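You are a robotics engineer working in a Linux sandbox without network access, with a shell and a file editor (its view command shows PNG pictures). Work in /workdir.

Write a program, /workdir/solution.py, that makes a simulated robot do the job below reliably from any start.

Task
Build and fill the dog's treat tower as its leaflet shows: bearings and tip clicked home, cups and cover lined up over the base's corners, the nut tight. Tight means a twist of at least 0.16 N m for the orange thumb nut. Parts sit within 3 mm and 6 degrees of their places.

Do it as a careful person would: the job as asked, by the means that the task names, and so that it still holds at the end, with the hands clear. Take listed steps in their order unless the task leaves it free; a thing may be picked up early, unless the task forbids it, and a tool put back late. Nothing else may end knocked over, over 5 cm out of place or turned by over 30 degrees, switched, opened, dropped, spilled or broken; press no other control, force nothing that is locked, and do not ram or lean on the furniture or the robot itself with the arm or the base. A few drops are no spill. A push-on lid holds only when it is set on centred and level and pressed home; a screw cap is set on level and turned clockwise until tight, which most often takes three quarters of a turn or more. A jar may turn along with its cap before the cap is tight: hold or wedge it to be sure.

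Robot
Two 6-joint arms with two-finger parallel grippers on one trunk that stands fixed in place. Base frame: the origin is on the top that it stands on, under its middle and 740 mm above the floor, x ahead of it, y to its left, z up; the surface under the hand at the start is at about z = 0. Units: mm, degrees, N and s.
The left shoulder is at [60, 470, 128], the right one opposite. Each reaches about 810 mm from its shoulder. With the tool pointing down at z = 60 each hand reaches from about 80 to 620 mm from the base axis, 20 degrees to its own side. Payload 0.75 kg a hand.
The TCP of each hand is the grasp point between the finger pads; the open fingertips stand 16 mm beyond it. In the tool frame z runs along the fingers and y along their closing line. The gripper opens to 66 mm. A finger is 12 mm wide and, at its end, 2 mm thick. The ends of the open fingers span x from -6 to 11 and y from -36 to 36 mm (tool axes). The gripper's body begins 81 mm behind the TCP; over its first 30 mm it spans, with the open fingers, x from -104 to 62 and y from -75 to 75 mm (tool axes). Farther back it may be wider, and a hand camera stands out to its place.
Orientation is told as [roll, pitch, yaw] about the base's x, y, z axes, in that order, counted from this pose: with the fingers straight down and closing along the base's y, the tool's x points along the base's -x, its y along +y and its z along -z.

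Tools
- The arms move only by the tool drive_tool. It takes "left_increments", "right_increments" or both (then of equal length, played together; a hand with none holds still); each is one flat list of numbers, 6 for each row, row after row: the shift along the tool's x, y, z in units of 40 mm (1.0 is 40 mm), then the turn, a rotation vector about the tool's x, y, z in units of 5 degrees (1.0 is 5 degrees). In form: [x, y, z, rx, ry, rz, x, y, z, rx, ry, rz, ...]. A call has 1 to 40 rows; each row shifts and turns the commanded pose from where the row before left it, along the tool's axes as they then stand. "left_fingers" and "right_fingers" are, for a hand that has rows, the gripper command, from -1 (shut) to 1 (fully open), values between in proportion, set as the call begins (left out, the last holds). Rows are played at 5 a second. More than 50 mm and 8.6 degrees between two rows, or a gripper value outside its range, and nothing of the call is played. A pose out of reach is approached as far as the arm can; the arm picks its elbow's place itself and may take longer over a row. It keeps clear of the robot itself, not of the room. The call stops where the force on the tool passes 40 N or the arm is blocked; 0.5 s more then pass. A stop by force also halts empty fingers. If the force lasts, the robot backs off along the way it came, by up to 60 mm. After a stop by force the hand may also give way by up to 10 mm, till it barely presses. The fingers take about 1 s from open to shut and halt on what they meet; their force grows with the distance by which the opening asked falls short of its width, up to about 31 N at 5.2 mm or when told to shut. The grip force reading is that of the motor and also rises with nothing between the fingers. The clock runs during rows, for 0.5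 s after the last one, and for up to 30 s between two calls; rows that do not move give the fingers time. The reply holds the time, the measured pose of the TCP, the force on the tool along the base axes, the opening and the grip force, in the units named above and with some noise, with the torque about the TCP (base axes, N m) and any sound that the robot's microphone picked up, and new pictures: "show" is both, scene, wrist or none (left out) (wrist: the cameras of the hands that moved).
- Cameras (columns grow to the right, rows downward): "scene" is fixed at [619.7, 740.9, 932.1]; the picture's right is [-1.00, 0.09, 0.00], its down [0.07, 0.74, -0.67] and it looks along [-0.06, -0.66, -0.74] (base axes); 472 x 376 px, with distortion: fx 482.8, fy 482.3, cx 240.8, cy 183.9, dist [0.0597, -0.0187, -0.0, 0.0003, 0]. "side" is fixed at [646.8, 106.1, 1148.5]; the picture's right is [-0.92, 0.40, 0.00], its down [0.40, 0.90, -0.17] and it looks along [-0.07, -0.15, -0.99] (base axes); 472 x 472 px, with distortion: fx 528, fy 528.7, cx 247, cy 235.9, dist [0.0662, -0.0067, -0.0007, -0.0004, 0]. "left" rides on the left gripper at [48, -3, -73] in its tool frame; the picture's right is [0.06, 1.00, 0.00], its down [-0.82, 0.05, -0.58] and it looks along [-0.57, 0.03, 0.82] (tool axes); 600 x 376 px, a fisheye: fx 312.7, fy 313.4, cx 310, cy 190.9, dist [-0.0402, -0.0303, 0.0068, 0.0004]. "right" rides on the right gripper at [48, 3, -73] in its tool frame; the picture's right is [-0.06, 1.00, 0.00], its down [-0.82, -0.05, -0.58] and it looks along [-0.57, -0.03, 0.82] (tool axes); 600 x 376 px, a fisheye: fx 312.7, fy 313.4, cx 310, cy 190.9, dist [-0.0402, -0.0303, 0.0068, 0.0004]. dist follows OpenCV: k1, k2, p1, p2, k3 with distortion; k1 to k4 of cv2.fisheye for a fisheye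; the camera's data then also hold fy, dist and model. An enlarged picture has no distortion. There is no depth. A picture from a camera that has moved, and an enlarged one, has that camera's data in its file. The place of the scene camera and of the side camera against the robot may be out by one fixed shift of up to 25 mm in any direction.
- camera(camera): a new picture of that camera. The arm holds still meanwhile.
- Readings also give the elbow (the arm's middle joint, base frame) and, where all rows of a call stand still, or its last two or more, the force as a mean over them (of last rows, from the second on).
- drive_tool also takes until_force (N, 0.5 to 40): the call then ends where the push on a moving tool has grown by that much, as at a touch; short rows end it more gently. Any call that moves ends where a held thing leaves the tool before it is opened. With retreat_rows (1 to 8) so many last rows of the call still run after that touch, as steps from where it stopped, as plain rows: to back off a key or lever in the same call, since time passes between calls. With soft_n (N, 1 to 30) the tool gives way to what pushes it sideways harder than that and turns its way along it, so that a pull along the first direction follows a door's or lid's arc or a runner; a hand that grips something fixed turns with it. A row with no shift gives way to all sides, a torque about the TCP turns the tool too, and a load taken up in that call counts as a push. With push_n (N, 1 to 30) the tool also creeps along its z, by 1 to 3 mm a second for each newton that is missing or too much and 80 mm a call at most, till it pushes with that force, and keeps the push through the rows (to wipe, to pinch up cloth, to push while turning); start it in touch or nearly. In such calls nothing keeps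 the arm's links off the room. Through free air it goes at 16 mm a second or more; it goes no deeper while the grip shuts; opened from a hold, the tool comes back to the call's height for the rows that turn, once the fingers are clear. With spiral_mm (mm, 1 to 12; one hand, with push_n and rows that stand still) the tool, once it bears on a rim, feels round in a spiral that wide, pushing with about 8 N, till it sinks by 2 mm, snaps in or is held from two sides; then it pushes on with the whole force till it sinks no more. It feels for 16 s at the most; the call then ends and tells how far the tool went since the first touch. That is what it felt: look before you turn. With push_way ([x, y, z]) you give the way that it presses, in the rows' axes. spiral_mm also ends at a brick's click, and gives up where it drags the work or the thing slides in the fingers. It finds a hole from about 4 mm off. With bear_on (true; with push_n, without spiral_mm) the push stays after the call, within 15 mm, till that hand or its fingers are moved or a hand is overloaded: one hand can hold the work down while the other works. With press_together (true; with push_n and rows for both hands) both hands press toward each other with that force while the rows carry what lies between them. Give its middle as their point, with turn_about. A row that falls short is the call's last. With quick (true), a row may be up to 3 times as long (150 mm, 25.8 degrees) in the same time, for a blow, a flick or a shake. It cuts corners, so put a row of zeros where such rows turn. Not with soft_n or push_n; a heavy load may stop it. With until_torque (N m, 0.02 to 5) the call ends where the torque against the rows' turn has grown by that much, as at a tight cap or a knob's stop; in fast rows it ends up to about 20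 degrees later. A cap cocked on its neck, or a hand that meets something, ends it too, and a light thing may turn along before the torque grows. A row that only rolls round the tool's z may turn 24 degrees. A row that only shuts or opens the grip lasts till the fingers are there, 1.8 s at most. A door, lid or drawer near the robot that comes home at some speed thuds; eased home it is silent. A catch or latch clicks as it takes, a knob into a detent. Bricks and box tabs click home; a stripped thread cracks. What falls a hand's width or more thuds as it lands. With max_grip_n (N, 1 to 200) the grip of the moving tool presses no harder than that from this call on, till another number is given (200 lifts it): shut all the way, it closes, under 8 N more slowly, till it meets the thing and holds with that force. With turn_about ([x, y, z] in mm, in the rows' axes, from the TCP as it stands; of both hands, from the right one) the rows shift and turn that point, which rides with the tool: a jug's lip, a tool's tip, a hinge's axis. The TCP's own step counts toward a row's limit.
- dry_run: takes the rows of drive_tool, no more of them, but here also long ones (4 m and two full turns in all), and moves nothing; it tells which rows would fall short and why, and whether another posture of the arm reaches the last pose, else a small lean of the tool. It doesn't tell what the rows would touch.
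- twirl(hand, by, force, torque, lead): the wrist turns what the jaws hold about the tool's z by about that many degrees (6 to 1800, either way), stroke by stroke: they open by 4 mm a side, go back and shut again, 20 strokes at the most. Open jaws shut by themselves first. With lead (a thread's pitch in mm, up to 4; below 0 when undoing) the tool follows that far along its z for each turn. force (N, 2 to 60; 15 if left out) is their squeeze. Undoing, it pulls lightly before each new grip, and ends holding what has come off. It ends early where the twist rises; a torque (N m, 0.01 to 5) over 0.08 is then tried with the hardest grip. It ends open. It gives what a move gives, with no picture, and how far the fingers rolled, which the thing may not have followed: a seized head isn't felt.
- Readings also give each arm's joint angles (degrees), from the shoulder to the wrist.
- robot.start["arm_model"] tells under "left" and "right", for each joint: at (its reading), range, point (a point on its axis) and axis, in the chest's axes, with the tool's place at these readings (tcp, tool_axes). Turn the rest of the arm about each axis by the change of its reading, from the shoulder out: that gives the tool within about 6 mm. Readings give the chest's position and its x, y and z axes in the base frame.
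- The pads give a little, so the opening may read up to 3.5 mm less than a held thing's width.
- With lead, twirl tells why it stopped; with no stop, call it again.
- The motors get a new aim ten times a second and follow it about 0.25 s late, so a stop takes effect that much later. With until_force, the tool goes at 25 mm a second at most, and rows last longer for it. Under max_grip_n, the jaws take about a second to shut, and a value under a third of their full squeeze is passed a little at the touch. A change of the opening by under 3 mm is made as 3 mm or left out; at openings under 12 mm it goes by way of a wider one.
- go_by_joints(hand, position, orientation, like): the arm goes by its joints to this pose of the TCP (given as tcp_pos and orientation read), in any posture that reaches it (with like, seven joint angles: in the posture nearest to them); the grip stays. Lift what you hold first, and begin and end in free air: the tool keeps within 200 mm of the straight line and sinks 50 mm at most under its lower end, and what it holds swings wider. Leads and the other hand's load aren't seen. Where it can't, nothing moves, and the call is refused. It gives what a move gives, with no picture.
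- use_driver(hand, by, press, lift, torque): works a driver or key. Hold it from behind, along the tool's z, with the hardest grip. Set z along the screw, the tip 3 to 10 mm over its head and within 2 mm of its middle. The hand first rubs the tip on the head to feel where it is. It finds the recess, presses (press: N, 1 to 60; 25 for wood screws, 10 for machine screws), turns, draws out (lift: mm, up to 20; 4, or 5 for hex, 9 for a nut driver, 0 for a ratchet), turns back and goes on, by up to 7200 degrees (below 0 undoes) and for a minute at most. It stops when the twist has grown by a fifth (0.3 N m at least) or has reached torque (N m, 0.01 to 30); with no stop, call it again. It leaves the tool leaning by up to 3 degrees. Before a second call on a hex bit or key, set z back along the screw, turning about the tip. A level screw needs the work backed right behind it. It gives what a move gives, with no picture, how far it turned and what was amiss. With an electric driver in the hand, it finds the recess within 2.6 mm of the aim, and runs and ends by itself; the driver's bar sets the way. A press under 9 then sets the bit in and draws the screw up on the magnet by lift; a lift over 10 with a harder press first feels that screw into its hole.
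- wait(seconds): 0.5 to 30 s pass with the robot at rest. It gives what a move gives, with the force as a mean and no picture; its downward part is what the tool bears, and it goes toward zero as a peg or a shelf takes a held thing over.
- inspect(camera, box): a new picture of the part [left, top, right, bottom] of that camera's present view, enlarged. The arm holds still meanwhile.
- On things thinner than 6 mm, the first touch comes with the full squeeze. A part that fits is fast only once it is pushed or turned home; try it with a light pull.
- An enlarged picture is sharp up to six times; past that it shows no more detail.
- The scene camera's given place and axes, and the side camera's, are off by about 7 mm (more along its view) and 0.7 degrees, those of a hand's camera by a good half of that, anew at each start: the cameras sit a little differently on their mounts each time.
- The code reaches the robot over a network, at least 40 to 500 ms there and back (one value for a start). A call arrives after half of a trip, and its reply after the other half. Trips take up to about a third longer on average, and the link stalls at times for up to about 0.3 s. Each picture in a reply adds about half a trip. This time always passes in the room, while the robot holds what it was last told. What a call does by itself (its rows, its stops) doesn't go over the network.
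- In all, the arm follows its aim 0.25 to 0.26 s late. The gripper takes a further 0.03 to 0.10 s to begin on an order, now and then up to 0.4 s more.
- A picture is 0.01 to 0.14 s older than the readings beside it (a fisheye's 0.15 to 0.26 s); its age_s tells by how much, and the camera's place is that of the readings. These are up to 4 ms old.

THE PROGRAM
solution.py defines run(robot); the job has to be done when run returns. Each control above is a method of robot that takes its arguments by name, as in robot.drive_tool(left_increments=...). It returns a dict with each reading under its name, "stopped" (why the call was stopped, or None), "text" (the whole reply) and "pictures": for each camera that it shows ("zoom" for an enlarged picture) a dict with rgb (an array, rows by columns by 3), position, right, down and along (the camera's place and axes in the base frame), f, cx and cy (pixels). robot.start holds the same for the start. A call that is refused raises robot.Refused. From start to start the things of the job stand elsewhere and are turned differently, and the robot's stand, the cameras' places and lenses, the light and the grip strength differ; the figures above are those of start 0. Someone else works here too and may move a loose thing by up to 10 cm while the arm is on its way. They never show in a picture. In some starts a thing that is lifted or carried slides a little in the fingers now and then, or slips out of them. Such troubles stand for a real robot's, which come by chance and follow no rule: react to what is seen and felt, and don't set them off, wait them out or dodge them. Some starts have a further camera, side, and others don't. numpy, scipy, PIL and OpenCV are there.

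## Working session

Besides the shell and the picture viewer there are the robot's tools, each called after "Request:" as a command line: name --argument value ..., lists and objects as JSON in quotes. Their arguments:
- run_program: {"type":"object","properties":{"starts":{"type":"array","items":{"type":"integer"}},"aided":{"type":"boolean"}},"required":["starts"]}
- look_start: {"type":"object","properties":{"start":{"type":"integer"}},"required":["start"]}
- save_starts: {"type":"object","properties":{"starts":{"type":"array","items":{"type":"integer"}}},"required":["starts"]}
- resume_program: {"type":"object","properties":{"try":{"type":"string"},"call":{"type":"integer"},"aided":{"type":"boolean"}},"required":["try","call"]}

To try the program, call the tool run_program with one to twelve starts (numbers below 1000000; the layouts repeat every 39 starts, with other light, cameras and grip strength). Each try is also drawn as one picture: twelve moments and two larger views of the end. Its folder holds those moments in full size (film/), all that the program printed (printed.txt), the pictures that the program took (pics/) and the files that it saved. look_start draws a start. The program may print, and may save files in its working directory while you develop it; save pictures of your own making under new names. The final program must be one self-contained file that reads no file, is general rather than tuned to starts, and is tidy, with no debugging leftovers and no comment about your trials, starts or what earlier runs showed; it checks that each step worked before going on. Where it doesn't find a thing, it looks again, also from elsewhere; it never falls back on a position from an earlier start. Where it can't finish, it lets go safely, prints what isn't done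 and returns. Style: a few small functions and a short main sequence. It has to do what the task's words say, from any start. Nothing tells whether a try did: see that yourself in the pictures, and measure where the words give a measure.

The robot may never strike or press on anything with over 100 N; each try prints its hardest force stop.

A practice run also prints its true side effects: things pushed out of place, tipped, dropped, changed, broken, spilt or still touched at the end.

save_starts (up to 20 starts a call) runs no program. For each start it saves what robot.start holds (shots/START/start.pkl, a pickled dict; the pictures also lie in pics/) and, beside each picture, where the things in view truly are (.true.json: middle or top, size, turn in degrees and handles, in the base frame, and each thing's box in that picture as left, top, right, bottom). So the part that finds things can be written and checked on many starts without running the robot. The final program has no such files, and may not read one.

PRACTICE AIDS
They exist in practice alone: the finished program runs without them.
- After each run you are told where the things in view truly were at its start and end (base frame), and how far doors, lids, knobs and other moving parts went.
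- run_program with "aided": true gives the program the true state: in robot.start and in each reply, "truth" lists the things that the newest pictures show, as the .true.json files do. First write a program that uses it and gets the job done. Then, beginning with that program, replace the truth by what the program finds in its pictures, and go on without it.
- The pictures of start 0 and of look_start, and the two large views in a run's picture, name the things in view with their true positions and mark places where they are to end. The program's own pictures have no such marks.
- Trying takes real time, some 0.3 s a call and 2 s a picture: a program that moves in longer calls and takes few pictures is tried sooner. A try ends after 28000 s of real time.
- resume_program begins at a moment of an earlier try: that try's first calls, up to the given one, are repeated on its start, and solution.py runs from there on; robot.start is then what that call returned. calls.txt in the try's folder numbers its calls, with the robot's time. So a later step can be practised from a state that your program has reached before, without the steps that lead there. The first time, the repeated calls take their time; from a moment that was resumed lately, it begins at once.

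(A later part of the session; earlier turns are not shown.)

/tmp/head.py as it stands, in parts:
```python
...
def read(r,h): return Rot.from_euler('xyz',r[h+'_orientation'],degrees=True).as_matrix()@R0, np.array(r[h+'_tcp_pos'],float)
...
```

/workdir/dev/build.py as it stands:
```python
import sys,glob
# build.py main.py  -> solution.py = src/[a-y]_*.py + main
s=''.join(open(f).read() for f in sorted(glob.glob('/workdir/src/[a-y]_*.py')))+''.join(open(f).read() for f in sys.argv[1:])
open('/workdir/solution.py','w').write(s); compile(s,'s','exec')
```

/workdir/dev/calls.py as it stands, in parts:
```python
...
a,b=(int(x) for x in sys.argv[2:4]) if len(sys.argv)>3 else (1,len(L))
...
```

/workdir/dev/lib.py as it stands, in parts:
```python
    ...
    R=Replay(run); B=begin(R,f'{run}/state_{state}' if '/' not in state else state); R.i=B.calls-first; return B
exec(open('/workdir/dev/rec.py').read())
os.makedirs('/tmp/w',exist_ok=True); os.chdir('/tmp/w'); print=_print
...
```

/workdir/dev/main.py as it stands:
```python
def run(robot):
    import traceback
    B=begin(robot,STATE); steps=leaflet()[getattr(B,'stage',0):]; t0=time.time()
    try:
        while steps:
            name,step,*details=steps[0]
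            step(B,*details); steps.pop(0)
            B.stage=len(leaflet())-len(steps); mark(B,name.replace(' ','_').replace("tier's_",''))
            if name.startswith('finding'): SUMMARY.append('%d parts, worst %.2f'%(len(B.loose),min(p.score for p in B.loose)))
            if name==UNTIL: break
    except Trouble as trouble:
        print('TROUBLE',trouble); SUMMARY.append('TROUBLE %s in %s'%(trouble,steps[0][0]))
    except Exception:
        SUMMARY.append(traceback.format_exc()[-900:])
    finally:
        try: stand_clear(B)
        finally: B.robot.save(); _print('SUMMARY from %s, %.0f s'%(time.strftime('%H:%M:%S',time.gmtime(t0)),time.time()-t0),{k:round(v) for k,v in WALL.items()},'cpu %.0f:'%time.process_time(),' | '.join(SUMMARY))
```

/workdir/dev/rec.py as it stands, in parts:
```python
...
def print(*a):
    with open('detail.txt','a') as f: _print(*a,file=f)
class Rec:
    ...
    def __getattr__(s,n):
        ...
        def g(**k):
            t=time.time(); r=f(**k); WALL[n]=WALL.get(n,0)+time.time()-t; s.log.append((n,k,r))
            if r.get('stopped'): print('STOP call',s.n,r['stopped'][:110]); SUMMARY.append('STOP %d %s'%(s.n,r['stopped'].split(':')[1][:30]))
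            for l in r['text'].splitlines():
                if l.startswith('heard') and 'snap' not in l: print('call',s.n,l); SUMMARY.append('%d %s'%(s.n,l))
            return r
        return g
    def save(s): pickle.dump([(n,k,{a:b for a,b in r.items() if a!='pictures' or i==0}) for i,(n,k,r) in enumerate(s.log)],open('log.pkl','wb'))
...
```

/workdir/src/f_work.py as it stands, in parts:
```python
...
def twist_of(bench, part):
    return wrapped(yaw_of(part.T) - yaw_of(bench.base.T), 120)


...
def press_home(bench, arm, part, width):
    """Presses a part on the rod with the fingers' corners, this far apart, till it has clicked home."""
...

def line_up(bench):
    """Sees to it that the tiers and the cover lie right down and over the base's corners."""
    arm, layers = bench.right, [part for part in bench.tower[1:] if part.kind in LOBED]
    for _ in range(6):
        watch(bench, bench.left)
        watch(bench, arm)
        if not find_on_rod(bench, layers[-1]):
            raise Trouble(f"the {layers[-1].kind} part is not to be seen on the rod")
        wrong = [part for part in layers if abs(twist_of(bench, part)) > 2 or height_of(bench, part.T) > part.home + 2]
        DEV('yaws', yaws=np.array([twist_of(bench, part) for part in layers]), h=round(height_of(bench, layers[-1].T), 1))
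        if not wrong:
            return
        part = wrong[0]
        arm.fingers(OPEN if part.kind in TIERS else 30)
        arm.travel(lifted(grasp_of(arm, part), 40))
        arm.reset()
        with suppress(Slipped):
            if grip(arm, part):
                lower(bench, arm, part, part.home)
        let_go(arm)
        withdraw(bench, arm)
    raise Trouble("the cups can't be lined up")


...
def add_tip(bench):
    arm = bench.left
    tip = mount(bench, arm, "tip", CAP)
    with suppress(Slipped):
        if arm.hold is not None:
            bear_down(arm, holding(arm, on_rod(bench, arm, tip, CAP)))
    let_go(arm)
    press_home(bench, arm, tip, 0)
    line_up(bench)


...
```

View /workdir/runs/044_start2011/d077_align.jpg

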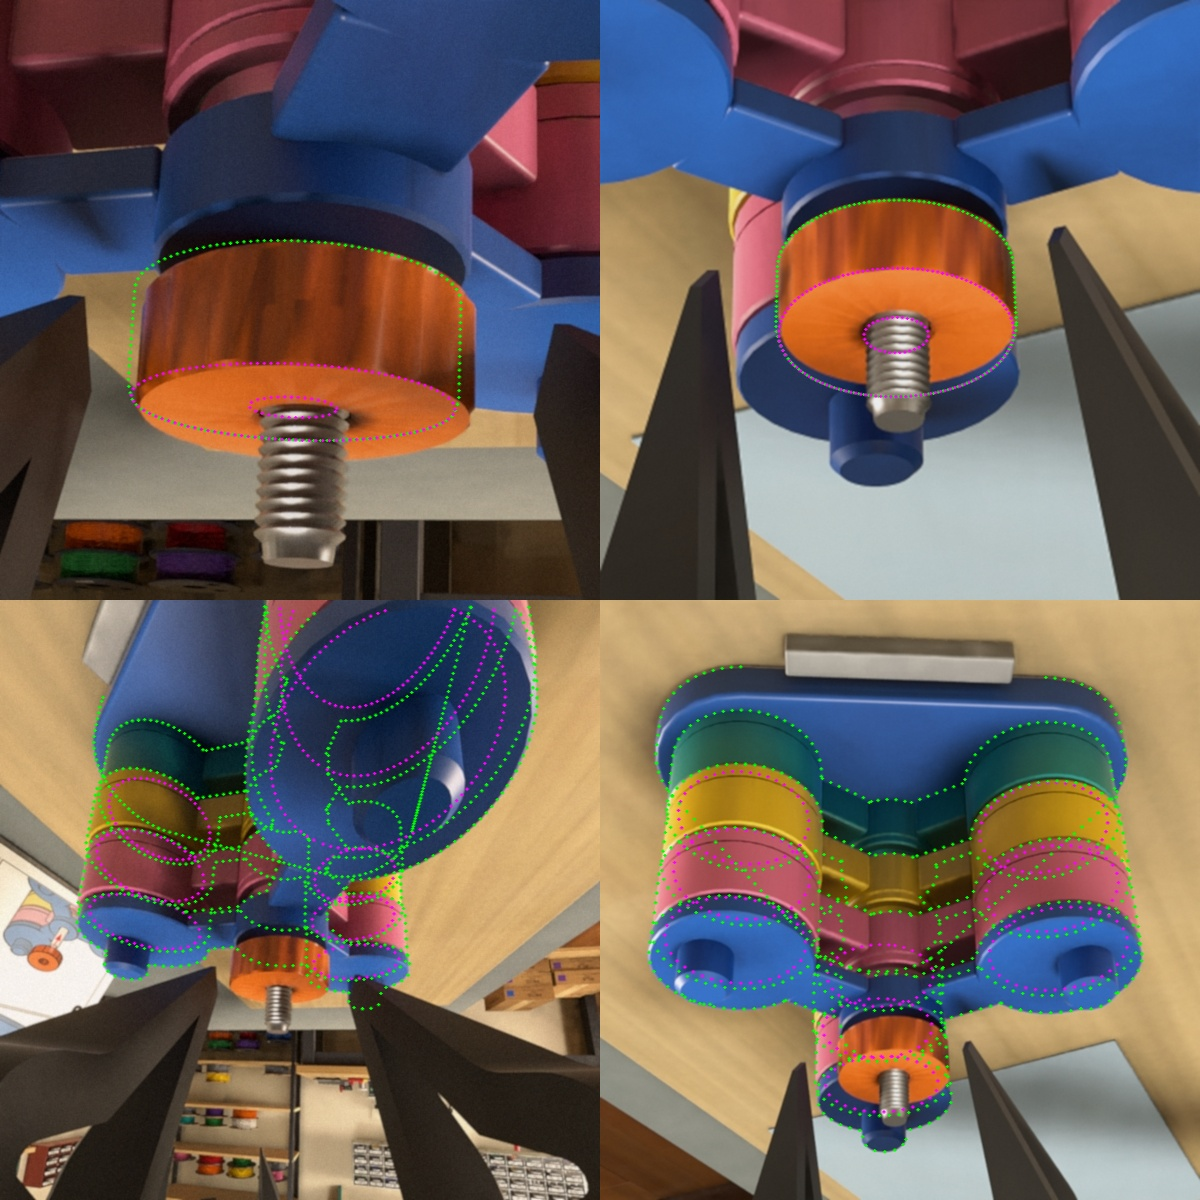

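```bash
cd /workdir && python3 - <<'E'
p='src/f_work.py'; s=open(p).read()
s=s.replace('''def line_up(bench):
    """Sees to it that the tiers and the cover lie right down and over the base's corners."""''','''def line_up(bench, leeway=2):
    """Sees to it that the tiers and the cover lie right down and over the base's corners, within so many degrees."""''')
s=s.replace("abs(twist_of(bench, part)) > 2 or","abs(twist_of(bench, part)) > leeway or")
s=s.replace('''    press_home(bench, arm, tip, 0)
    line_up(bench)''','''    press_home(bench, arm, tip, 0)
    line_up(bench, 3)''')
open(p,'w').write(s)
p='dev/rec.py'; s=open(p).read()
s=s.replace('''            return r
        return g''','''            if r.get('truth'): s.truth(r['truth'])
            return r
        return g
    def truth(s,t):
        t=t['things'] if isinstance(t,dict) else t
        rows=sorted((x['centre'][2],x['centre'][0]//20,x['centre'][1]//20,x['name'][:3],x['centre'],x['yaw'],x['tilt']) for x in t if x['centre'][2]>26 and abs(x['centre'][1])<120 and x['centre'][0]>380 and ('treat' in x['name'] or 'tier' in x['name']))
        line=' '.join('%s(%d,%d,%d|%d%s)'%(r[3],*r[4],r[5],'/%d'%r[6] if r[6] else '') for r in rows)
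        if line!=getattr(s,'__dict__').get('lastline'): s.lastline=line; print('TRUTH',s.n,line)''',1)
open(p,'w').write(s)
E
python3 dev/build.py dev/rec.py dev/main.py; grep -n "truth" -r dev/*.py | head
```

```text
dev/rec.py:16:            if r.get('truth'): s.truth(r['truth'])
dev/rec.py:19:    def truth(s,t):
```

Request:
run_program --starts '[2011,2013,2017,2019]' --aided true

```text
start 2011: the program ran to its end; ended at 1481 s after 944 calls; force stops 0; side effects: none; picture: runs/045_start2011/film.png
truly, at the start (base frame, mm): cup tier middle [551.0, -220.0, 19.0], turned 90.0 degrees; liver treat middle [575.0, 145.0, 17.0], turned 90.0 degrees; liver treat middle [520.0, 205.0, 17.0], turned 140.0 degrees; liver treat middle [465.0, 265.0, 17.0], turned -170.0 degrees; cup tier middle [405.0, -365.0, 19.0], turned 90.0 degrees; spinach treat middle [520.0, 145.0, 17.0], turned 115.0 degrees; spinach treat middle [465.0, 205.0, 17.0], turned 165.0 degrees; spinach treat middle [575.0, 265.0, 17.0], turned -145.0 degrees; cup tier middle [551.0, -365.0, 19.0], turned 90.0 degrees; oat treat middle [465.0, 145.0, 17.0], turned 140.0 degrees; oat treat middle [575.0, 205.0, 17.0], turned -170.0 degrees; oat treat middle [520.0, 265.0, 17.0], turned -120.0 degrees; treat tower cover middle [405.0, -220.0, 17.0], turned 90.0 degrees; skate bearing middle [380.0, 130.0, 19.0], turned 90.0 degrees; skate bearing middle [380.0, 190.0, 19.0], turned 90.0 degrees; skate bearing middle [380.0, 250.0, 19.0], turned 90.0 degrees
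truly, at the end (base frame, mm): cup tier middle [443.0, -58.0, 31.0], turned 89.0 degrees; liver treat middle [477.0, -97.0, 32.0], turned 68.0 degrees; liver treat middle [479.0, -18.0, 32.0], turned 146.0 degrees; liver treat middle [406.0, -57.0, 32.0], turned -163.0 degrees; cup tier middle [443.0, -58.0, 52.0], turned 89.0 degrees; spinach treat middle [478.0, -100.0, 53.0], turned 105.0 degrees; spinach treat middle [478.0, -16.0, 53.0], turned -177.0 degrees; spinach treat middle [405.0, -56.0, 53.0], turned -163.0 degrees; cup tier middle [443.0, -58.0, 73.0], turned 89.0 degrees; oat treat middle [477.0, -97.0, 74.0], turned 146.0 degrees; oat treat middle [477.0, -15.0, 74.0], turned 178.0 degrees; oat treat middle [405.0, -57.0, 73.0], turned -124.0 degrees; treat tower cover middle [443.0, -58.0, 92.0], turned 88.0 degrees; skate bearing middle [455.0, -58.0, 39.0], turned 123.0 degrees; skate bearing middle [455.0, -58.0, 60.0], turned 114.0 degrees; skate bearing middle [455.0, -58.0, 81.0], turned 100.0 degrees
SUMMARY from 06:19:55, 2386 s {'go_by_joints': 58, 'drive_tool': 1982, 'camera': 19, 'inspect': 261} cpu 58: 18 parts, worst 0.28 | BIND

start 2013: the program ran to its end; ended at 1347 s after 914 calls; force stops 0; side effects: none; picture: runs/045_start2013/film.png
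truly, at the start (base frame, mm): cup tier middle [601.0, -170.0, 19.0], turned 90.0 degrees; liver treat middle [625.0, 195.0, 17.0], turned 90.0 degrees; liver treat middle [570.0, 255.0, 17.0], turned 140.0 degrees; liver treat middle [515.0, 315.0, 17.0], turned -170.0 degrees; cup tier middle [455.0, -315.0, 19.0], turned 90.0 degrees; spinach treat middle [570.0, 195.0, 17.0], turned 115.0 degrees; spinach treat middle [515.0, 255.0, 17.0], turned 165.0 degrees; spinach treat middle [625.0, 315.0, 17.0], turned -145.0 degrees; cup tier middle [601.0, -315.0, 19.0], turned 90.0 degrees; oat treat middle [515.0, 195.0, 17.0], turned 140.0 degrees; oat treat middle [625.0, 255.0, 17.0], turned -170.0 degrees; oat treat middle [570.0, 315.0, 17.0], turned -120.0 degrees; treat tower cover middle [455.0, -170.0, 17.0], turned 90.0 degrees; skate bearing middle [430.0, 180.0, 19.0], turned 90.0 degrees; skate bearing middle [430.0, 240.0, 19.0], turned 90.0 degrees; skate bearing middle [430.0, 300.0, 19.0], turned 90.0 degrees
truly, at the end (base frame, mm): cup tier middle [493.0, -9.0, 31.0], turned 89.0 degrees; liver treat middle [528.0, -52.0, 32.0], turned 53.0 degrees; liver treat middle [530.0, 32.0, 32.0], turned 134.0 degrees; liver treat middle [458.0, -8.0, 32.0], turned -169.0 degrees; cup tier middle [493.0, -9.0, 52.0], turned 89.0 degrees; spinach treat middle [528.0, -51.0, 53.0], turned 91.0 degrees; spinach treat middle [530.0, 31.0, 53.0], turned 176.0 degrees; spinach treat middle [456.0, -8.0, 53.0], turned -175.0 degrees; cup tier middle [493.0, -9.0, 73.0], turned 88.0 degrees; oat treat middle [527.0, -53.0, 74.0], turned 130.0 degrees; oat treat middle [529.0, 30.0, 74.0], turned 170.0 degrees; oat treat middle [457.0, -8.0, 74.0], turned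 -133.0 degrees; treat tower cover middle [493.0, -10.0, 92.0], turned 89.0 degrees; skate bearing middle [505.0, -10.0, 39.0], turned 119.0 degrees; skate bearing middle [505.0, -10.0, 60.0], turned 110.0 degrees; skate bearing middle [505.0, -10.0, 81.0], turned 97.0 degrees
SUMMARY from 06:19:55, 2111 s {'go_by_joints': 52, 'drive_tool': 1748, 'camera': 22, 'inspect': 222} cpu 59: 18 parts, worst 0.42

start 2017: the program ran to its end; ended at 297 s after 156 calls; force stops 0; side effects: none; picture: runs/045_start2017/film.png
truly, at the start (base frame, mm): cup tier middle [601.0, -170.0, 19.0], turned 90.0 degrees; liver treat middle [625.0, 195.0, 17.0], turned 90.0 degrees; liver treat middle [570.0, 255.0, 17.0], turned 140.0 degrees; liver treat middle [515.0, 315.0, 17.0], turned -170.0 degrees; cup tier middle [455.0, -315.0, 19.0], turned 90.0 degrees; spinach treat middle [570.0, 195.0, 17.0], turned 115.0 degrees; spinach treat middle [515.0, 255.0, 17.0], turned 165.0 degrees; spinach treat middle [625.0, 315.0, 17.0], turned -145.0 degrees; cup tier middle [601.0, -315.0, 19.0], turned 90.0 degrees; oat treat middle [515.0, 195.0, 17.0], turned 140.0 degrees; oat treat middle [625.0, 255.0, 17.0], turned -170.0 degrees; oat treat middle [570.0, 315.0, 17.0], turned -120.0 degrees; treat tower cover middle [455.0, -170.0, 17.0], turned 90.0 degrees; skate bearing middle [430.0, 180.0, 19.0], turned 90.0 degrees; skate bearing middle [430.0, 240.0, 19.0], turned 90.0 degrees; skate bearing middle [430.0, 300.0, 19.0], turned 90.0 degrees
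truly, at the end (base frame, mm): cup tier middle [493.0, -10.0, 31.0], turned 89.0 degrees; liver treat middle [625.0, 195.0, 17.0], turned 90.0 degrees; liver treat middle [570.0, 255.0, 17.0], turned 140.0 degrees; liver treat middle [515.0, 315.0, 17.0], turned -170.0 degrees; cup tier middle [455.0, -315.0, 19.0], turned 90.0 degrees; spinach treat middle [570.0, 195.0, 17.0], turned 115.0 degrees; spinach treat middle [515.0, 255.0, 17.0], turned 165.0 degrees; spinach treat middle [625.0, 315.0, 17.0], turned -145.0 degrees; cup tier middle [601.0, -315.0, 19.0], turned 90.0 degrees; oat treat middle [515.0, 195.0, 17.0], turned 140.0 degrees; oat treat middle [625.0, 255.0, 17.0], turned -170.0 degrees; oat treat middle [570.0, 315.0, 17.0], turned -120.0 degrees; treat tower cover middle [455.0, -170.0, 17.0], turned 90.0 degrees; skate bearing middle [505.0, -10.0, 40.0], turned 133.0 degrees; skate bearing middle [430.0, 240.0, 19.0], turned 90.0 degrees; skate bearing middle [430.0, 300.0, 19.0], turned 90.0 degrees
SUMMARY from 06:19:55, 463 s {'go_by_joints': 5, 'drive_tool': 371, 'camera': 19, 'inspect': 46} cpu 16: 18 parts, worst 0.37 | BIND  | BIND  | BIND  | TROUBLE the left hand can't reach [481.  19.  94.] in teal tier's bearing

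start 2019: the program ran to its end; ended at 929 s after 649 calls; force stops 0; side effects: none; picture: runs/045_start2019/film.png
truly, at the start (base frame, mm): cup tier middle [601.0, -170.0, 19.0], turned 90.0 degrees; liver treat middle [625.0, 195.0, 17.0], turned 90.0 degrees; liver treat middle [570.0, 255.0, 17.0], turned 140.0 degrees; liver treat middle [515.0, 315.0, 17.0], turned -170.0 degrees; cup tier middle [455.0, -315.0, 19.0], turned 90.0 degrees; spinach treat middle [570.0, 195.0, 17.0], turned 115.0 degrees; spinach treat middle [515.0, 255.0, 17.0], turned 165.0 degrees; spinach treat middle [625.0, 315.0, 17.0], turned -145.0 degrees; cup tier middle [601.0, -315.0, 19.0], turned 90.0 degrees; oat treat middle [515.0, 195.0, 17.0], turned 140.0 degrees; oat treat middle [625.0, 255.0, 17.0], turned -170.0 degrees; oat treat middle [570.0, 315.0, 17.0], turned -120.0 degrees; treat tower cover middle [455.0, -170.0, 17.0], turned 90.0 degrees; skate bearing middle [430.0, 180.0, 19.0], turned 90.0 degrees; skate bearing middle [430.0, 240.0, 19.0], turned 90.0 degrees; skate bearing middle [430.0, 300.0, 19.0], turned 90.0 degrees
truly, at the end (base frame, mm): cup tier middle [494.0, -9.0, 31.0], turned 86.0 degrees; liver treat middle [526.0, -53.0, 32.0], turned 55.0 degrees; liver treat middle [533.0, 29.0, 32.0], turned 136.0 degrees; liver treat middle [458.0, -7.0, 32.0], turned -169.0 degrees; cup tier middle [494.0, -7.0, 52.0], turned 74.0 degrees; spinach treat middle [520.0, -55.0, 53.0], turned 85.0 degrees; spinach treat middle [539.0, 24.0, 52.0], turned 164.0 degrees; spinach treat middle [460.0, 5.0, 53.0], turned 177.0 degrees; cup tier middle [494.0, -6.0, 73.0], turned 71.0 degrees; oat treat middle [520.0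, -53.0, 74.0], turned 120.0 degrees; oat treat middle [541.0, 22.0, 73.0], turned 155.0 degrees; oat treat middle [463.0, 7.0, 74.0], turned -147.0 degrees; treat tower cover middle [493.0, -9.0, 92.0], turned 84.0 degrees; skate bearing middle [506.0, -10.0, 39.0], turned 113.0 degrees; skate bearing middle [505.0, -10.0, 60.0], turned 100.0 degrees; skate bearing middle [505.0, -10.0, 81.0], turned 84.0 degrees
SUMMARY from 06:19:55, 1337 s {'go_by_joints': 37, 'drive_tool': 1045, 'camera': 27, 'inspect': 173} cpu 46: 18 parts, worst 0.50 | found [596.36  40.65   9.04] | missed  | found [597.12  40.47   8.04] | missed  | found [597.2   40.2    7.66] | missed  | found [597.25  40.41   8.04] | missed  | found [597.55  40.36   7.75] | missed  | found [597.07  40.35   7.83] | TROUBLE the nut part can't be brought to the tower in nut
```

```bash
cd /workdir && grep -v "^TRUTH" runs/045_start2017/detail.txt | cut -c1-200 | tail -40; echo; grep -v "^TRUTH" runs/045_start2019/detail.txt | cut -c1-200 | tail -50; grep TRUTH runs/045_start2019/detail.txt | tail -12 | cut -c1-330
```

```text
visit {'kind': 'base', 'arm': 'left', 'score': 0.98}
visit {'kind': 'base', 'arm': 'left', 'score': 0.97}
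visit {'kind': 'base', 'arm': 'left', 'score': 0.99}
visit {'kind': 'base', 'arm': 'left', 'score': 0.98}
visit {'kind': 'base', 'arm': 'right', 'score': 0.98}
visit {'kind': 'base', 'arm': 'right', 'score': 0.98}
visit {'kind': 'base', 'arm': 'right', 'score': 0.98}
visit {'kind': 'base', 'arm': 'right', 'score': 0.98}
visit {'kind': 'cover', 'arm': 'right', 'score': 0.98}
visit {'kind': 'pink', 'arm': 'right', 'score': 0.84}
visit {'kind': 'yellow', 'arm': 'right', 'score': 0.86}
visit {'kind': 'teal', 'arm': 'right', 'score': 0.86}
# finding_the_parts call 46
d001 sight teal 0.70 [-0.52  0.52  0.44  0.    0.    0.1 ]
d002 align teal [0.74 0.53] [ 1.    0.74 -0.76 -0.2  -0.25  0.06] at [ -1.62   0.91 116.54] cams [ 0.4  0.  -1.5] [ 0.8  0.5 -1.1]
peck off [ 0.18  0.48 -0.43] w 40.8 F [0.7 0.9 1.9] 
d003 align teal [0.77 0.54] [-0.22  0.06  0.    0.    0.05 -0.04] at [ -0.1    0.15 105.74] cams [ 0.4  0.2 -1.2] [-0.2  0.1 -1. ]
d004 align teal [0.73 0.46] [ 0.01 -0.32 -0.62  0.08  0.04 -0.07] at [-0.22 -0.18 15.92] cams [-0.3 -0.3 -1.3] [-0.  -0.2 -1.5]
d005 align teal [0.82 0.85] [-0.22 -0.31 -3.49  0.02  0.17 -0.14] at [-0.22 -0.31 11.51] cams [ 0.7 -0.3 -1.6] [ 0.3  0.7 -0.9]
yaws {'yaws': array([-0.14]), 'h': np.float64(11.5)}
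# teal_tier call 95
d006 sight bearing 1.00 [0.97 2.77 0.54 0.   0.   0.  ]
d007 align bearing [0.98 0.35] [-0.51 -1.12  0.27  0.61  0.08 -0.  ] at [ -0.91  -0.86 120.61] cams [-1.2 -1.2 -0.6] [ 0.1  0.3 -0.4]
peck off [ 0.9  -1.39  4.38] w 20.7 F [-0.1  0.1  7.6] 
d008 align bearing [0.96 0.37] [-0.18  0.61 -0.09  6.47  6.07  0.  ] at [  0.72  -0.69 109.27] cams [ 0.1  0.2 -0.7] [ 0.1  0.6 -1. ]
BIND off [ 1.08 -1.02 12.25] w 20.7 F [ 1.2 -0.4  4.8] 
d009 align bearing [0.99 0.43] [-0.78  0.3   0.95  1.18  0.76 -0.  ] at [  0.65  -0.91 112.86] cams [-0.5  0.1  0.2] [-0.   0.8 -1.5]
BIND off [ 1.33 -2.29  8.47] w 20.7 F [-0.2  0.7  9. ] 
d010 align bearing [0.08 0.49] [-1.74 -1.    2.31 10.66  9.62  0.  ] at [ -0.27  -2.8  112.33] cams [0.1 0.1 0.3] [-0.2  0.7 -1.2]
BIND off [ 1.71 -2.78 11.9 ] w 20.7 F [-4.1  3.6  4.3] 
d011 align bearing [0.   0.54] [-1.79 -0.64 -0.92  4.59  6.21 -0.  ] at [ -0.11  -3.41 110.97] cams [-1.2 -0.6 -0. ] [-1.1  1.  -1.7]
TROUBLE the left hand can't reach [481.  19.  94.]

d048 sight oat 0.46 [ 0.89 -2.76  2.65  0.    0.    0.  ]
d049 align oat [0.3  0.26] [-0.35  1.02  1.4  -3.21  1.28 -0.  ] at [ 25.12 -39.17  76.99] cams [ 0.4  0.3 -1.4] [-0.8  0.4 -1. ]
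settle off [ 0.22  0.52 -0.54] w 21.1 F [ 0.4 -0.6  2.7] 
release drop 4.5 tilt [2. 3.]
d050 cup oat [0.73 1.  ] lies [0.  0.4] tier turned -0.3
d051 sight oat 0.48 [ 0.96 -3.27  2.53  0.    0.    0.  ]
d052 align oat [0.72 0.4 ] [-1.06  0.92  0.43  0.97  3.32 -0.  ] at [20.9  43.83 78.69] cams [-0.1 -0.4 -1.5] [-1.   0.1 -0.8]
settle off [ 0.23  0.24 -1.04] w 21.4 F [ 0.8 -0.5  1.7] 
release drop 2.5 tilt [ 4. -1.]
d053 cup oat [0.44 0.57] lies [0.1 0.4] tier turned 0.3
d054 sight oat 0.50 [ 0.83 -0.85  1.25  0.    0.    0.  ]
d055 align oat [0.57 0.56] [ 0.23 -0.12 -1.91 -1.92  3.7   0.  ] at [-49.85  -2.73  81.13] cams [-0.1  0.6 -1.2] [-1.1  0.4 -0.6]
settle off [-0.75 -0.48 -0.67] w 21.4 F [ 1.3 -1.9  1.7] 
settle off [ 0.04 -0.58 -0.65] w 21.4 F [ 1.3 -0.9  1.9] 
release drop 1.5 tilt [4. 2.]
d056 cup oat [0.4 1. ] lies [0.1 0. ] tier turned 0.3
d057 align pink [0.59 0.71] [ 0.17 -0.31 -3.02  0.3   0.05  0.54] at [ 0.17 -0.31 53.98] cams [-0.2 -0.8 -0.8] [-0.6  0.1 -0.7]
yaws {'yaws': array([-0.46, -0.56,  0.54]), 'h': np.float64(54.0)}
# oat_treats call 546
d058 sight cover 0.76 [ 1.12  0.4   1.13  0.    0.   -0.05]
d059 align cover [0.8  0.43] [ 0.26 -0.14 -0.97  0.22  0.02 -0.31] at [ -0.01  -0.04 120.49] cams [-0.  -1.  -1.1] [ 0.3  0.1 -1.5]
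peck off [ 0.03 -1.18 -0.36] w 12.6 F [6.1 7.5 0.5] 
d060 align cover [0.82 0.47] [ 0.09  0.17  0.06 -0.02  0.04 -0.02] at [ -0.03  -0.97 107.2 ] cams [-0.  -0.9 -1.1] [ 0.1 -0.  -1.3]
d061 align cover [0.75 0.44] [ 0.58  0.18  0.37  0.02 -0.27  0.12] at [ 0.63  0.25 80.29] cams [-0.1 -0.8 -0.5] [ 0.3 -0.1 -0.6]
d062 align cover [0.66 0.68] [ 0.28 -0.19 -2.74 -0.1   0.13  0.65] at [ 0.28 -0.19 75.26] cams [-0.1 -0.3 -1.5] [-1.4  0.6  0.3]
yaws {'yaws': array([-0.42, -0.79,  0.38,  0.66]), 'h': np.float64(75.3)}
# cover call 589
d063 sight nut 0.00 [15.55  5.93  0.15  0.    0.    0.  ]
found {'at': array([596.36,  40.65,   9.04]), 'score': 0.3744139549062739}
d065 sight nut 0.71 [-0.18  0.96  1.13  0.    0.    0.  ]
down off [ 10.66 -10.63  55.44] w 42.8 F [-4.4  4.9 26.5] 
missed off [ 11.5  -10.79  57.58] w 0.0 F [ 4.2 -2.9  1.1] 
found {'at': array([597.12,  40.47,   8.04]), 'score': 0.6057511630423662}
d067 sight nut 0.69 [-1.15  1.31  2.16  0.    0.    0.  ]
down off [12.1  -8.6  54.91] w 43.2 F [-3.4  4.1 27.3] 
missed off [12.75 -7.6  55.53] w 0.0 F [ 1.6 -1.4 -1.5] 
found {'at': array([597.2 ,  40.2 ,   7.66]), 'score': 0.5778308295929966}
d069 sight nut 0.68 [-1.06  1.58  2.24  0.    0.    0.  ]
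down off [11.69 -8.74 55.12] w 43.5 F [-3.5  4.7 26.9] 
missed off [13.23 -8.4  57.63] w 0.0 F [ 3.  -2.3 -0.4] 
found {'at': array([597.25,  40.41,   8.04]), 'score': 0.5846883526468125}
d071 sight nut 0.69 [-1.18  1.42  1.83  0.    0.    0.  ]
down off [12.46 -7.48 55.27] w 43.2 F [-4.8  5.4 27.6] 
missed off [13.97 -6.82 57.38] w 0.0 F [ 2.9 -1.7  0.1] 
found {'at': array([597.55,  40.36,   7.75]), 'score': 0.5620961056250123}
d073 sight nut 0.71 [-1.44  1.19  2.15  0.    0.    0.  ]
down off [13.01 -6.68 55.33] w 43.2 F [-2.7  4.7 26.8] 
missed off [14.19 -4.97 56.94] w 0.0 F [-0.5 -0.3  0.7] 
found {'at': array([597.07,  40.35,   7.83]), 'score': 0.5698683503984499}
TROUBLE the nut part can't be brought to the tower
TRUTH 628 cup(493,-9,31|88) liv(531,30,31|138) liv(457,-8,32|-168) liv(526,-52,32|56) cup(493,-7,52|76/1) spi(537,26,52|167/1) spi(521,-55,53|87/1) spi(458,3,54|179/1) oat(539,24,72|158/2) cup(493,-7,74|75/2) oat(521,-53,74|124/2) oat(461,5,75|-144/2) tre(493,-8,93|83/3)
TRUTH 629 cup(493,-9,31|88) liv(457,-8,32|-168) liv(526,-52,32|56) liv(531,30,32|138) cup(493,-7,52|76/1) spi(537,26,52|167/1) spi(458,3,53|179/1) spi(521,-55,53|87/1) oat(539,24,72|158/2) cup(493,-7,74|75/2) oat(460,5,75|-144/2) oat(521,-53,75|124/2) tre(493,-8,93|83/3)
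TRUTH 630 cup(493,-9,31|87) liv(532,29,31|137) liv(457,-7,32|-168) liv(526,-53,32|56) spi(539,24,52|164/2) cup(493,-6,53|73/2) spi(519,-56,53|84/2) spi(459,5,55|176/2) oat(542,21,72|154/3) cup(494,-6,74|70/3) oat(517,-54,74|119/3) oat(462,8,76|-148/3) tre(494,-7,94|78/4)
TRUTH 631 cup(493,-9,31|87) liv(457,-7,32|-168) liv(526,-53,32|56) liv(532,29,32|137) cup(493,-6,52|73) spi(539,24,52|163) spi(459,5,53|176) spi(519,-56,53|84) cup(494,-6,73|70) oat(542,21,73|154) oat(462,8,74|-148) oat(517,-54,74|119) tre(493,-7,92|77)
TRUTH 633 cup(493,-9,31|87) liv(532,29,31|137) liv(457,-7,32|-168) liv(526,-53,32|56) cup(493,-7,52|76/1) spi(538,26,52|167/1) spi(459,3,53|179/1) spi(521,-55,54|87/1) oat(540,24,72|158/2) cup(493,-6,73|74/2) oat(461,5,74|-144/2) oat(520,-53,76|123/2) tre(493,-8,93|83/3)
TRUTH 634 cup(493,-9,31|87) liv(457,-7,32|-168) liv(526,-53,32|56) liv(532,29,32|137) cup(493,-7,52|76) spi(538,25,52|167) spi(459,3,53|179) spi(521,-55,53|87) cup(493,-7,73|74) oat(539,24,73|158) oat(461,5,74|-144) oat(520,-54,74|123) tre(493,-9,92|83)
TRUTH 637 cup(493,-9,31|87) liv(532,29,31|137) liv(457,-7,32|-168) liv(526,-53,32|56) cup(494,-7,52|76/1) spi(538,25,52|166/1) spi(459,3,53|179/1) spi(522,-55,53|87/1) oat(540,23,72|157/2) cup(494,-7,74|74/2) oat(522,-52,74|123/2) oat(462,6,75|-144/2) tre(494,-9,93|84/4)
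TRUTH 638 cup(493,-9,31|87) liv(532,29,31|137) liv(457,-7,32|-168) liv(526,-53,32|56) cup(493,-7,52|76/1) spi(538,25,52|166/1) spi(459,4,53|179/1) spi(521,-55,53|86/1) oat(540,23,72|157/2) cup(494,-6,74|73/2) oat(521,-53,74|122/2) oat(462,6,75|-145/2) tre(493,-8,93|83/3)
TRUTH 640 cup(494,-9,31|86) liv(532,29,31|136) liv(458,-7,32|-169) liv(526,-53,32|55) spi(540,23,52|162/2) cup(494,-6,53|72/2) spi(518,-56,53|83/2) spi(460,7,55|175/2) oat(543,20,72|152/3) cup(494,-5,74|68/3) oat(517,-54,74|117/3) oat(464,10,76|-150/3) tre(494,-7,93|77/4)
TRUTH 641 cup(494,-9,31|86) liv(458,-6,32|-169) liv(525,-53,32|55) liv(533,29,32|136) cup(494,-6,52|72) spi(540,23,52|162) spi(460,7,53|175) spi(518,-56,53|82) cup(494,-5,73|68) oat(543,20,73|151) oat(464,10,74|-150) oat(517,-54,74|117) tre(493,-7,92|77)
TRUTH 643 cup(494,-9,31|86) liv(533,29,31|136) liv(458,-7,32|-169) liv(526,-53,32|55) cup(494,-7,52|74/1) spi(539,24,52|164/1) spi(460,5,53|177/1) spi(520,-55,54|85/1) oat(541,22,72|155/3) cup(494,-6,73|71/3) oat(463,8,74|-147/3) oat(520,-53,76|120/3) tre(493,-8,93|82/4)
TRUTH 644 cup(494,-9,31|86) liv(458,-7,32|-169) liv(526,-53,32|55) liv(533,29,32|136) cup(494,-7,52|74) spi(539,24,52|164) spi(460,5,53|177) spi(520,-55,53|85) cup(494,-6,73|71) oat(541,22,73|155) oat(463,7,74|-147) oat(520,-53,74|120) tre(493,-9,92|84)
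```

View /workdir/runs/045_start2019/film.png

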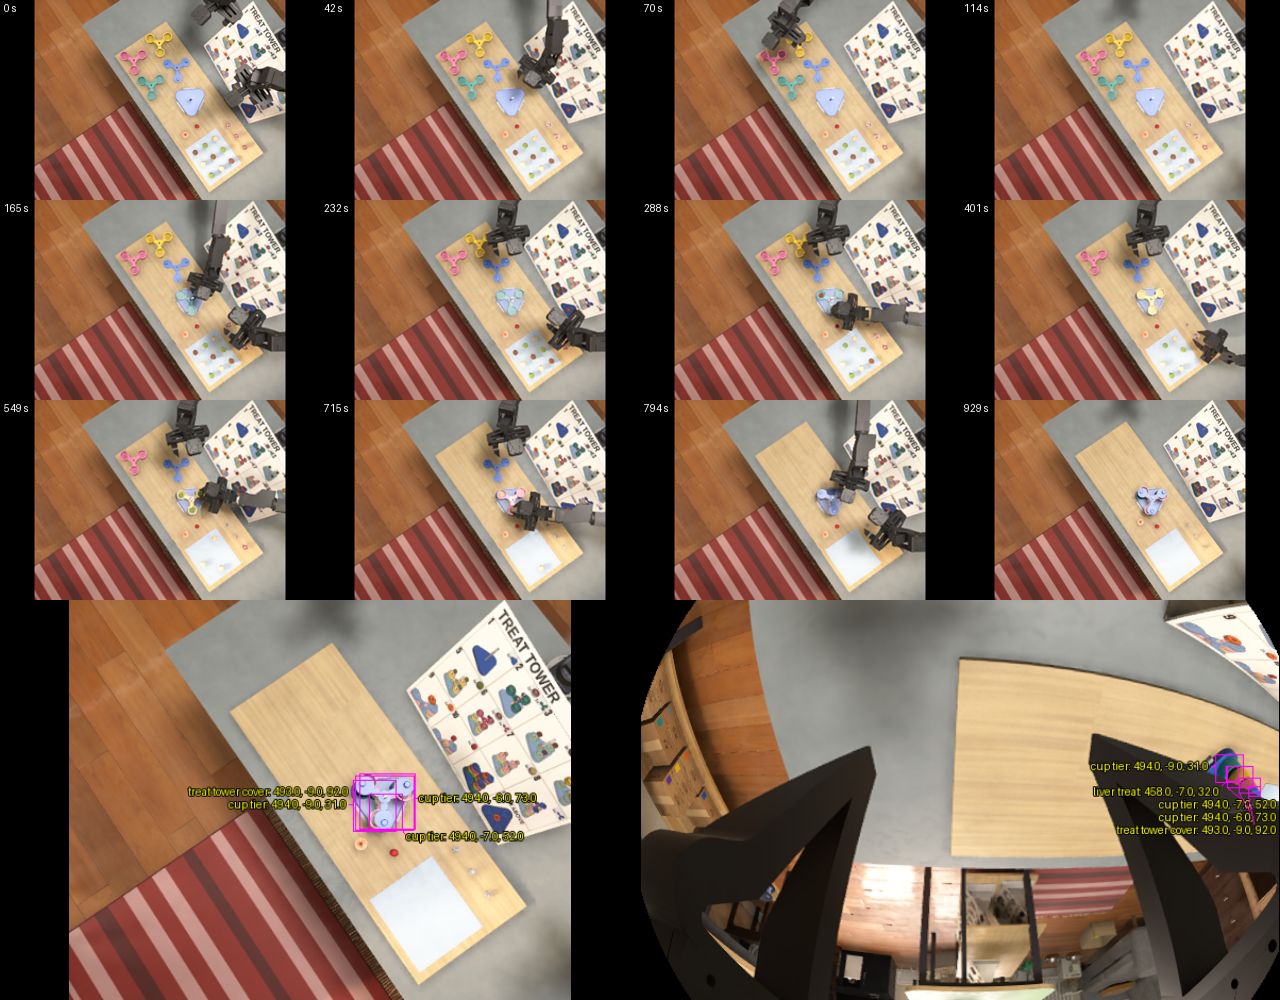

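```bash
cd /workdir && python3 - <<'E'
import cv2,numpy as np
ims=[cv2.imread('runs/045_start2017/d%03d_align.jpg'%k) for k in (7,8,9,10,11)]
ims=[cv2.resize(i[:i.shape[0]//2],None,fx=.5,fy=.5) for i in ims]
W=max(i.shape[1] for i in ims);H=max(i.shape[0] for i in ims)
ims=[cv2.copyMakeBorder(i,0,H-i.shape[0],0,W-i.shape[1],0) for i in ims]; ims.append(ims[0]*0)
cv2.imwrite('/tmp/a.png',np.vstack([np.hstack(ims[k:k+2]) for k in (0,2,4)]))
E
cat dev/calls.py; python3 dev/calls.py 045_start2017 112 156 | cut -c1-220
```

```text
import sys,pickle,numpy as np
np.set_printoptions(precision=1,suppress=True,linewidth=200)
L=pickle.load(open(f'/workdir/runs/{sys.argv[1]}/log.pkl','rb'))
a,b=(int(x) for x in sys.argv[2:4]) if len(sys.argv)>3 else (1,len(L))
for i,(n,k,r) in list(enumerate(L))[a:b]:
    if 'left_width' not in r: print(i,n,k.get('camera')); continue
    s='left' if ('left_increments' in k or k.get('hand')=='left') else 'right'
    t=[l for l in r['text'].split('\n') if not l.startswith(('left','right','time_s','chest','stops so far'))]
    print(i,n[:5],s[0],len(k.get(s+'_increments',[]))//6,r['time_s'],np.array(r[s+'_tcp_pos']),'w',r[s+'_width'],r[s+'_grip_force'],'F',np.array(r[s+'_force']),' | '.join(t)[:260])
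112 drive l 6 185.7 [507.5  -5.7 138.1] w 20.7 33.1 F [-0.1  0.1  7.6] 
113 drive l 1 186.6 [507.5  -5.6 138.1] w 20.7 33.1 F [ 0.5 -0.8  8.1] 
114 drive r 1 187.4 [ 453.3 -170.8  204.1] w 66.0 0.0 F [-0.4  0.1 -0.6] 
115 inspect left
116 inspect right
117 inspect left
118 inspect right
119 drive l 12 191.7 [507.   -2.9 137.6] w 20.7 32.9 F [ 1.2 -0.4  4.8] 
120 drive l 4 193.2 [507.2  -3.2 139.2] w 20.7 33.4 F [-0.8 -0.7 -3.2] 
121 drive l 1 194.1 [507.3  -3.1 140. ] w 20.7 32.8 F [ 0.9  0.2 -3.6] 
122 drive r 1 194.9 [ 453.3 -170.8  204.6] w 66.0 0.0 F [ 0.6 -0.3 -0.2] 
123 inspect left
124 inspect right
125 inspect left
126 inspect right
127 drive l 6 197.9 [508.   -4.  136.4] w 20.7 32.5 F [-0.2  0.7  9. ] 
128 drive l 4 199.4 [507.9  -3.4 136.5] w 20.7 33.5 F [ 0.4 -0.2 -2.9] 
129 drive l 1 200.3 [508.1  -3.6 137.1] w 20.7 33.0 F [-0.1  0.1 -3.2] 
130 drive r 1 201.2 [ 453.3 -170.8  204.7] w 66.0 0.1 F [-0.2  0.2  0.5] 
131 inspect left
132 inspect right
133 inspect left
134 inspect right
135 drive l 19 207.0 [508.9  -1.9 137. ] w 20.7 32.7 F [-4.1  3.6  4.3] 
136 drive l 4 207.8 [508.9  -2.1 137.2] w 20.7 33.4 F [-3.7  3.5  3.3] 
137 drive l 1 208.7 [508.9  -2.  137. ] w 20.7 33.2 F [-3.2  2.1  4.5] 
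138 drive r 1 209.6 [ 453.4 -170.8  204.7] w 66.0 0.1 F [ 0.5 -0.9  0.7] 
139 inspect left
140 inspect right
141 inspect left
142 inspect right
143 drive l 40 220.6 [510.2   1.9 121. ] w 28.6 0.1 F [-0.3  0.7  0.5] 
144 drive l 12 223.7 [509.3   2.4 119. ] w 28.6 0.0 F [-0.9 -0.8  1. ] 
145 drive l 6 224.8 [507.6   6.9  84.9] w 28.6 0.1 F [-1.7  3.   0.9] 
146 drive l 40 233.5 [502.   -4.6  97. ] w 14.3 2.2 F [ 5.1  1.6 -0.3] 
147 drive l 40 242.2 [490.  -18.1 114.5] w 14.3 2.3 F [3.3 1.9 1. ] 
148 drive l 40 250.8 [488.8 -18.1 128.8] w 14.3 1.2 F [ 3.7 -0.2  0.3] 
149 drive l 40 259.5 [498.2  -9.3 135.6] w 13.9 1.1 F [ 3.2 -1.3  1.6] 
150 drive l 40 268.1 [502.8   5.1 123.8] w 13.9 0.5 F [1.3 0.  1.2] 
151 drive l 40 276.8 [504.9  20.4  98.5] w 13.6 0.0 F [ 0.3 -1.4 -0.5] 
152 drive l 5 278.4 [504.5  20.5  98. ] w 13.6 0.0 F [ 0.8 -2.   0.1] 
153 drive l 40 287.1 [494.5  21.3 106.7] w 21.8 0.1 F [ 0.8 -0.3  1.5] 
154 drive l 19 291.6 [499.2  36.7 109.8] w 21.8 0.1 F [0.4 0.  1.5] 
155 drive r 5 293.3 [ 453.  -171.   204.8] w 66.0 0.0 F [-1.7 -0.4 -1.7] 
```

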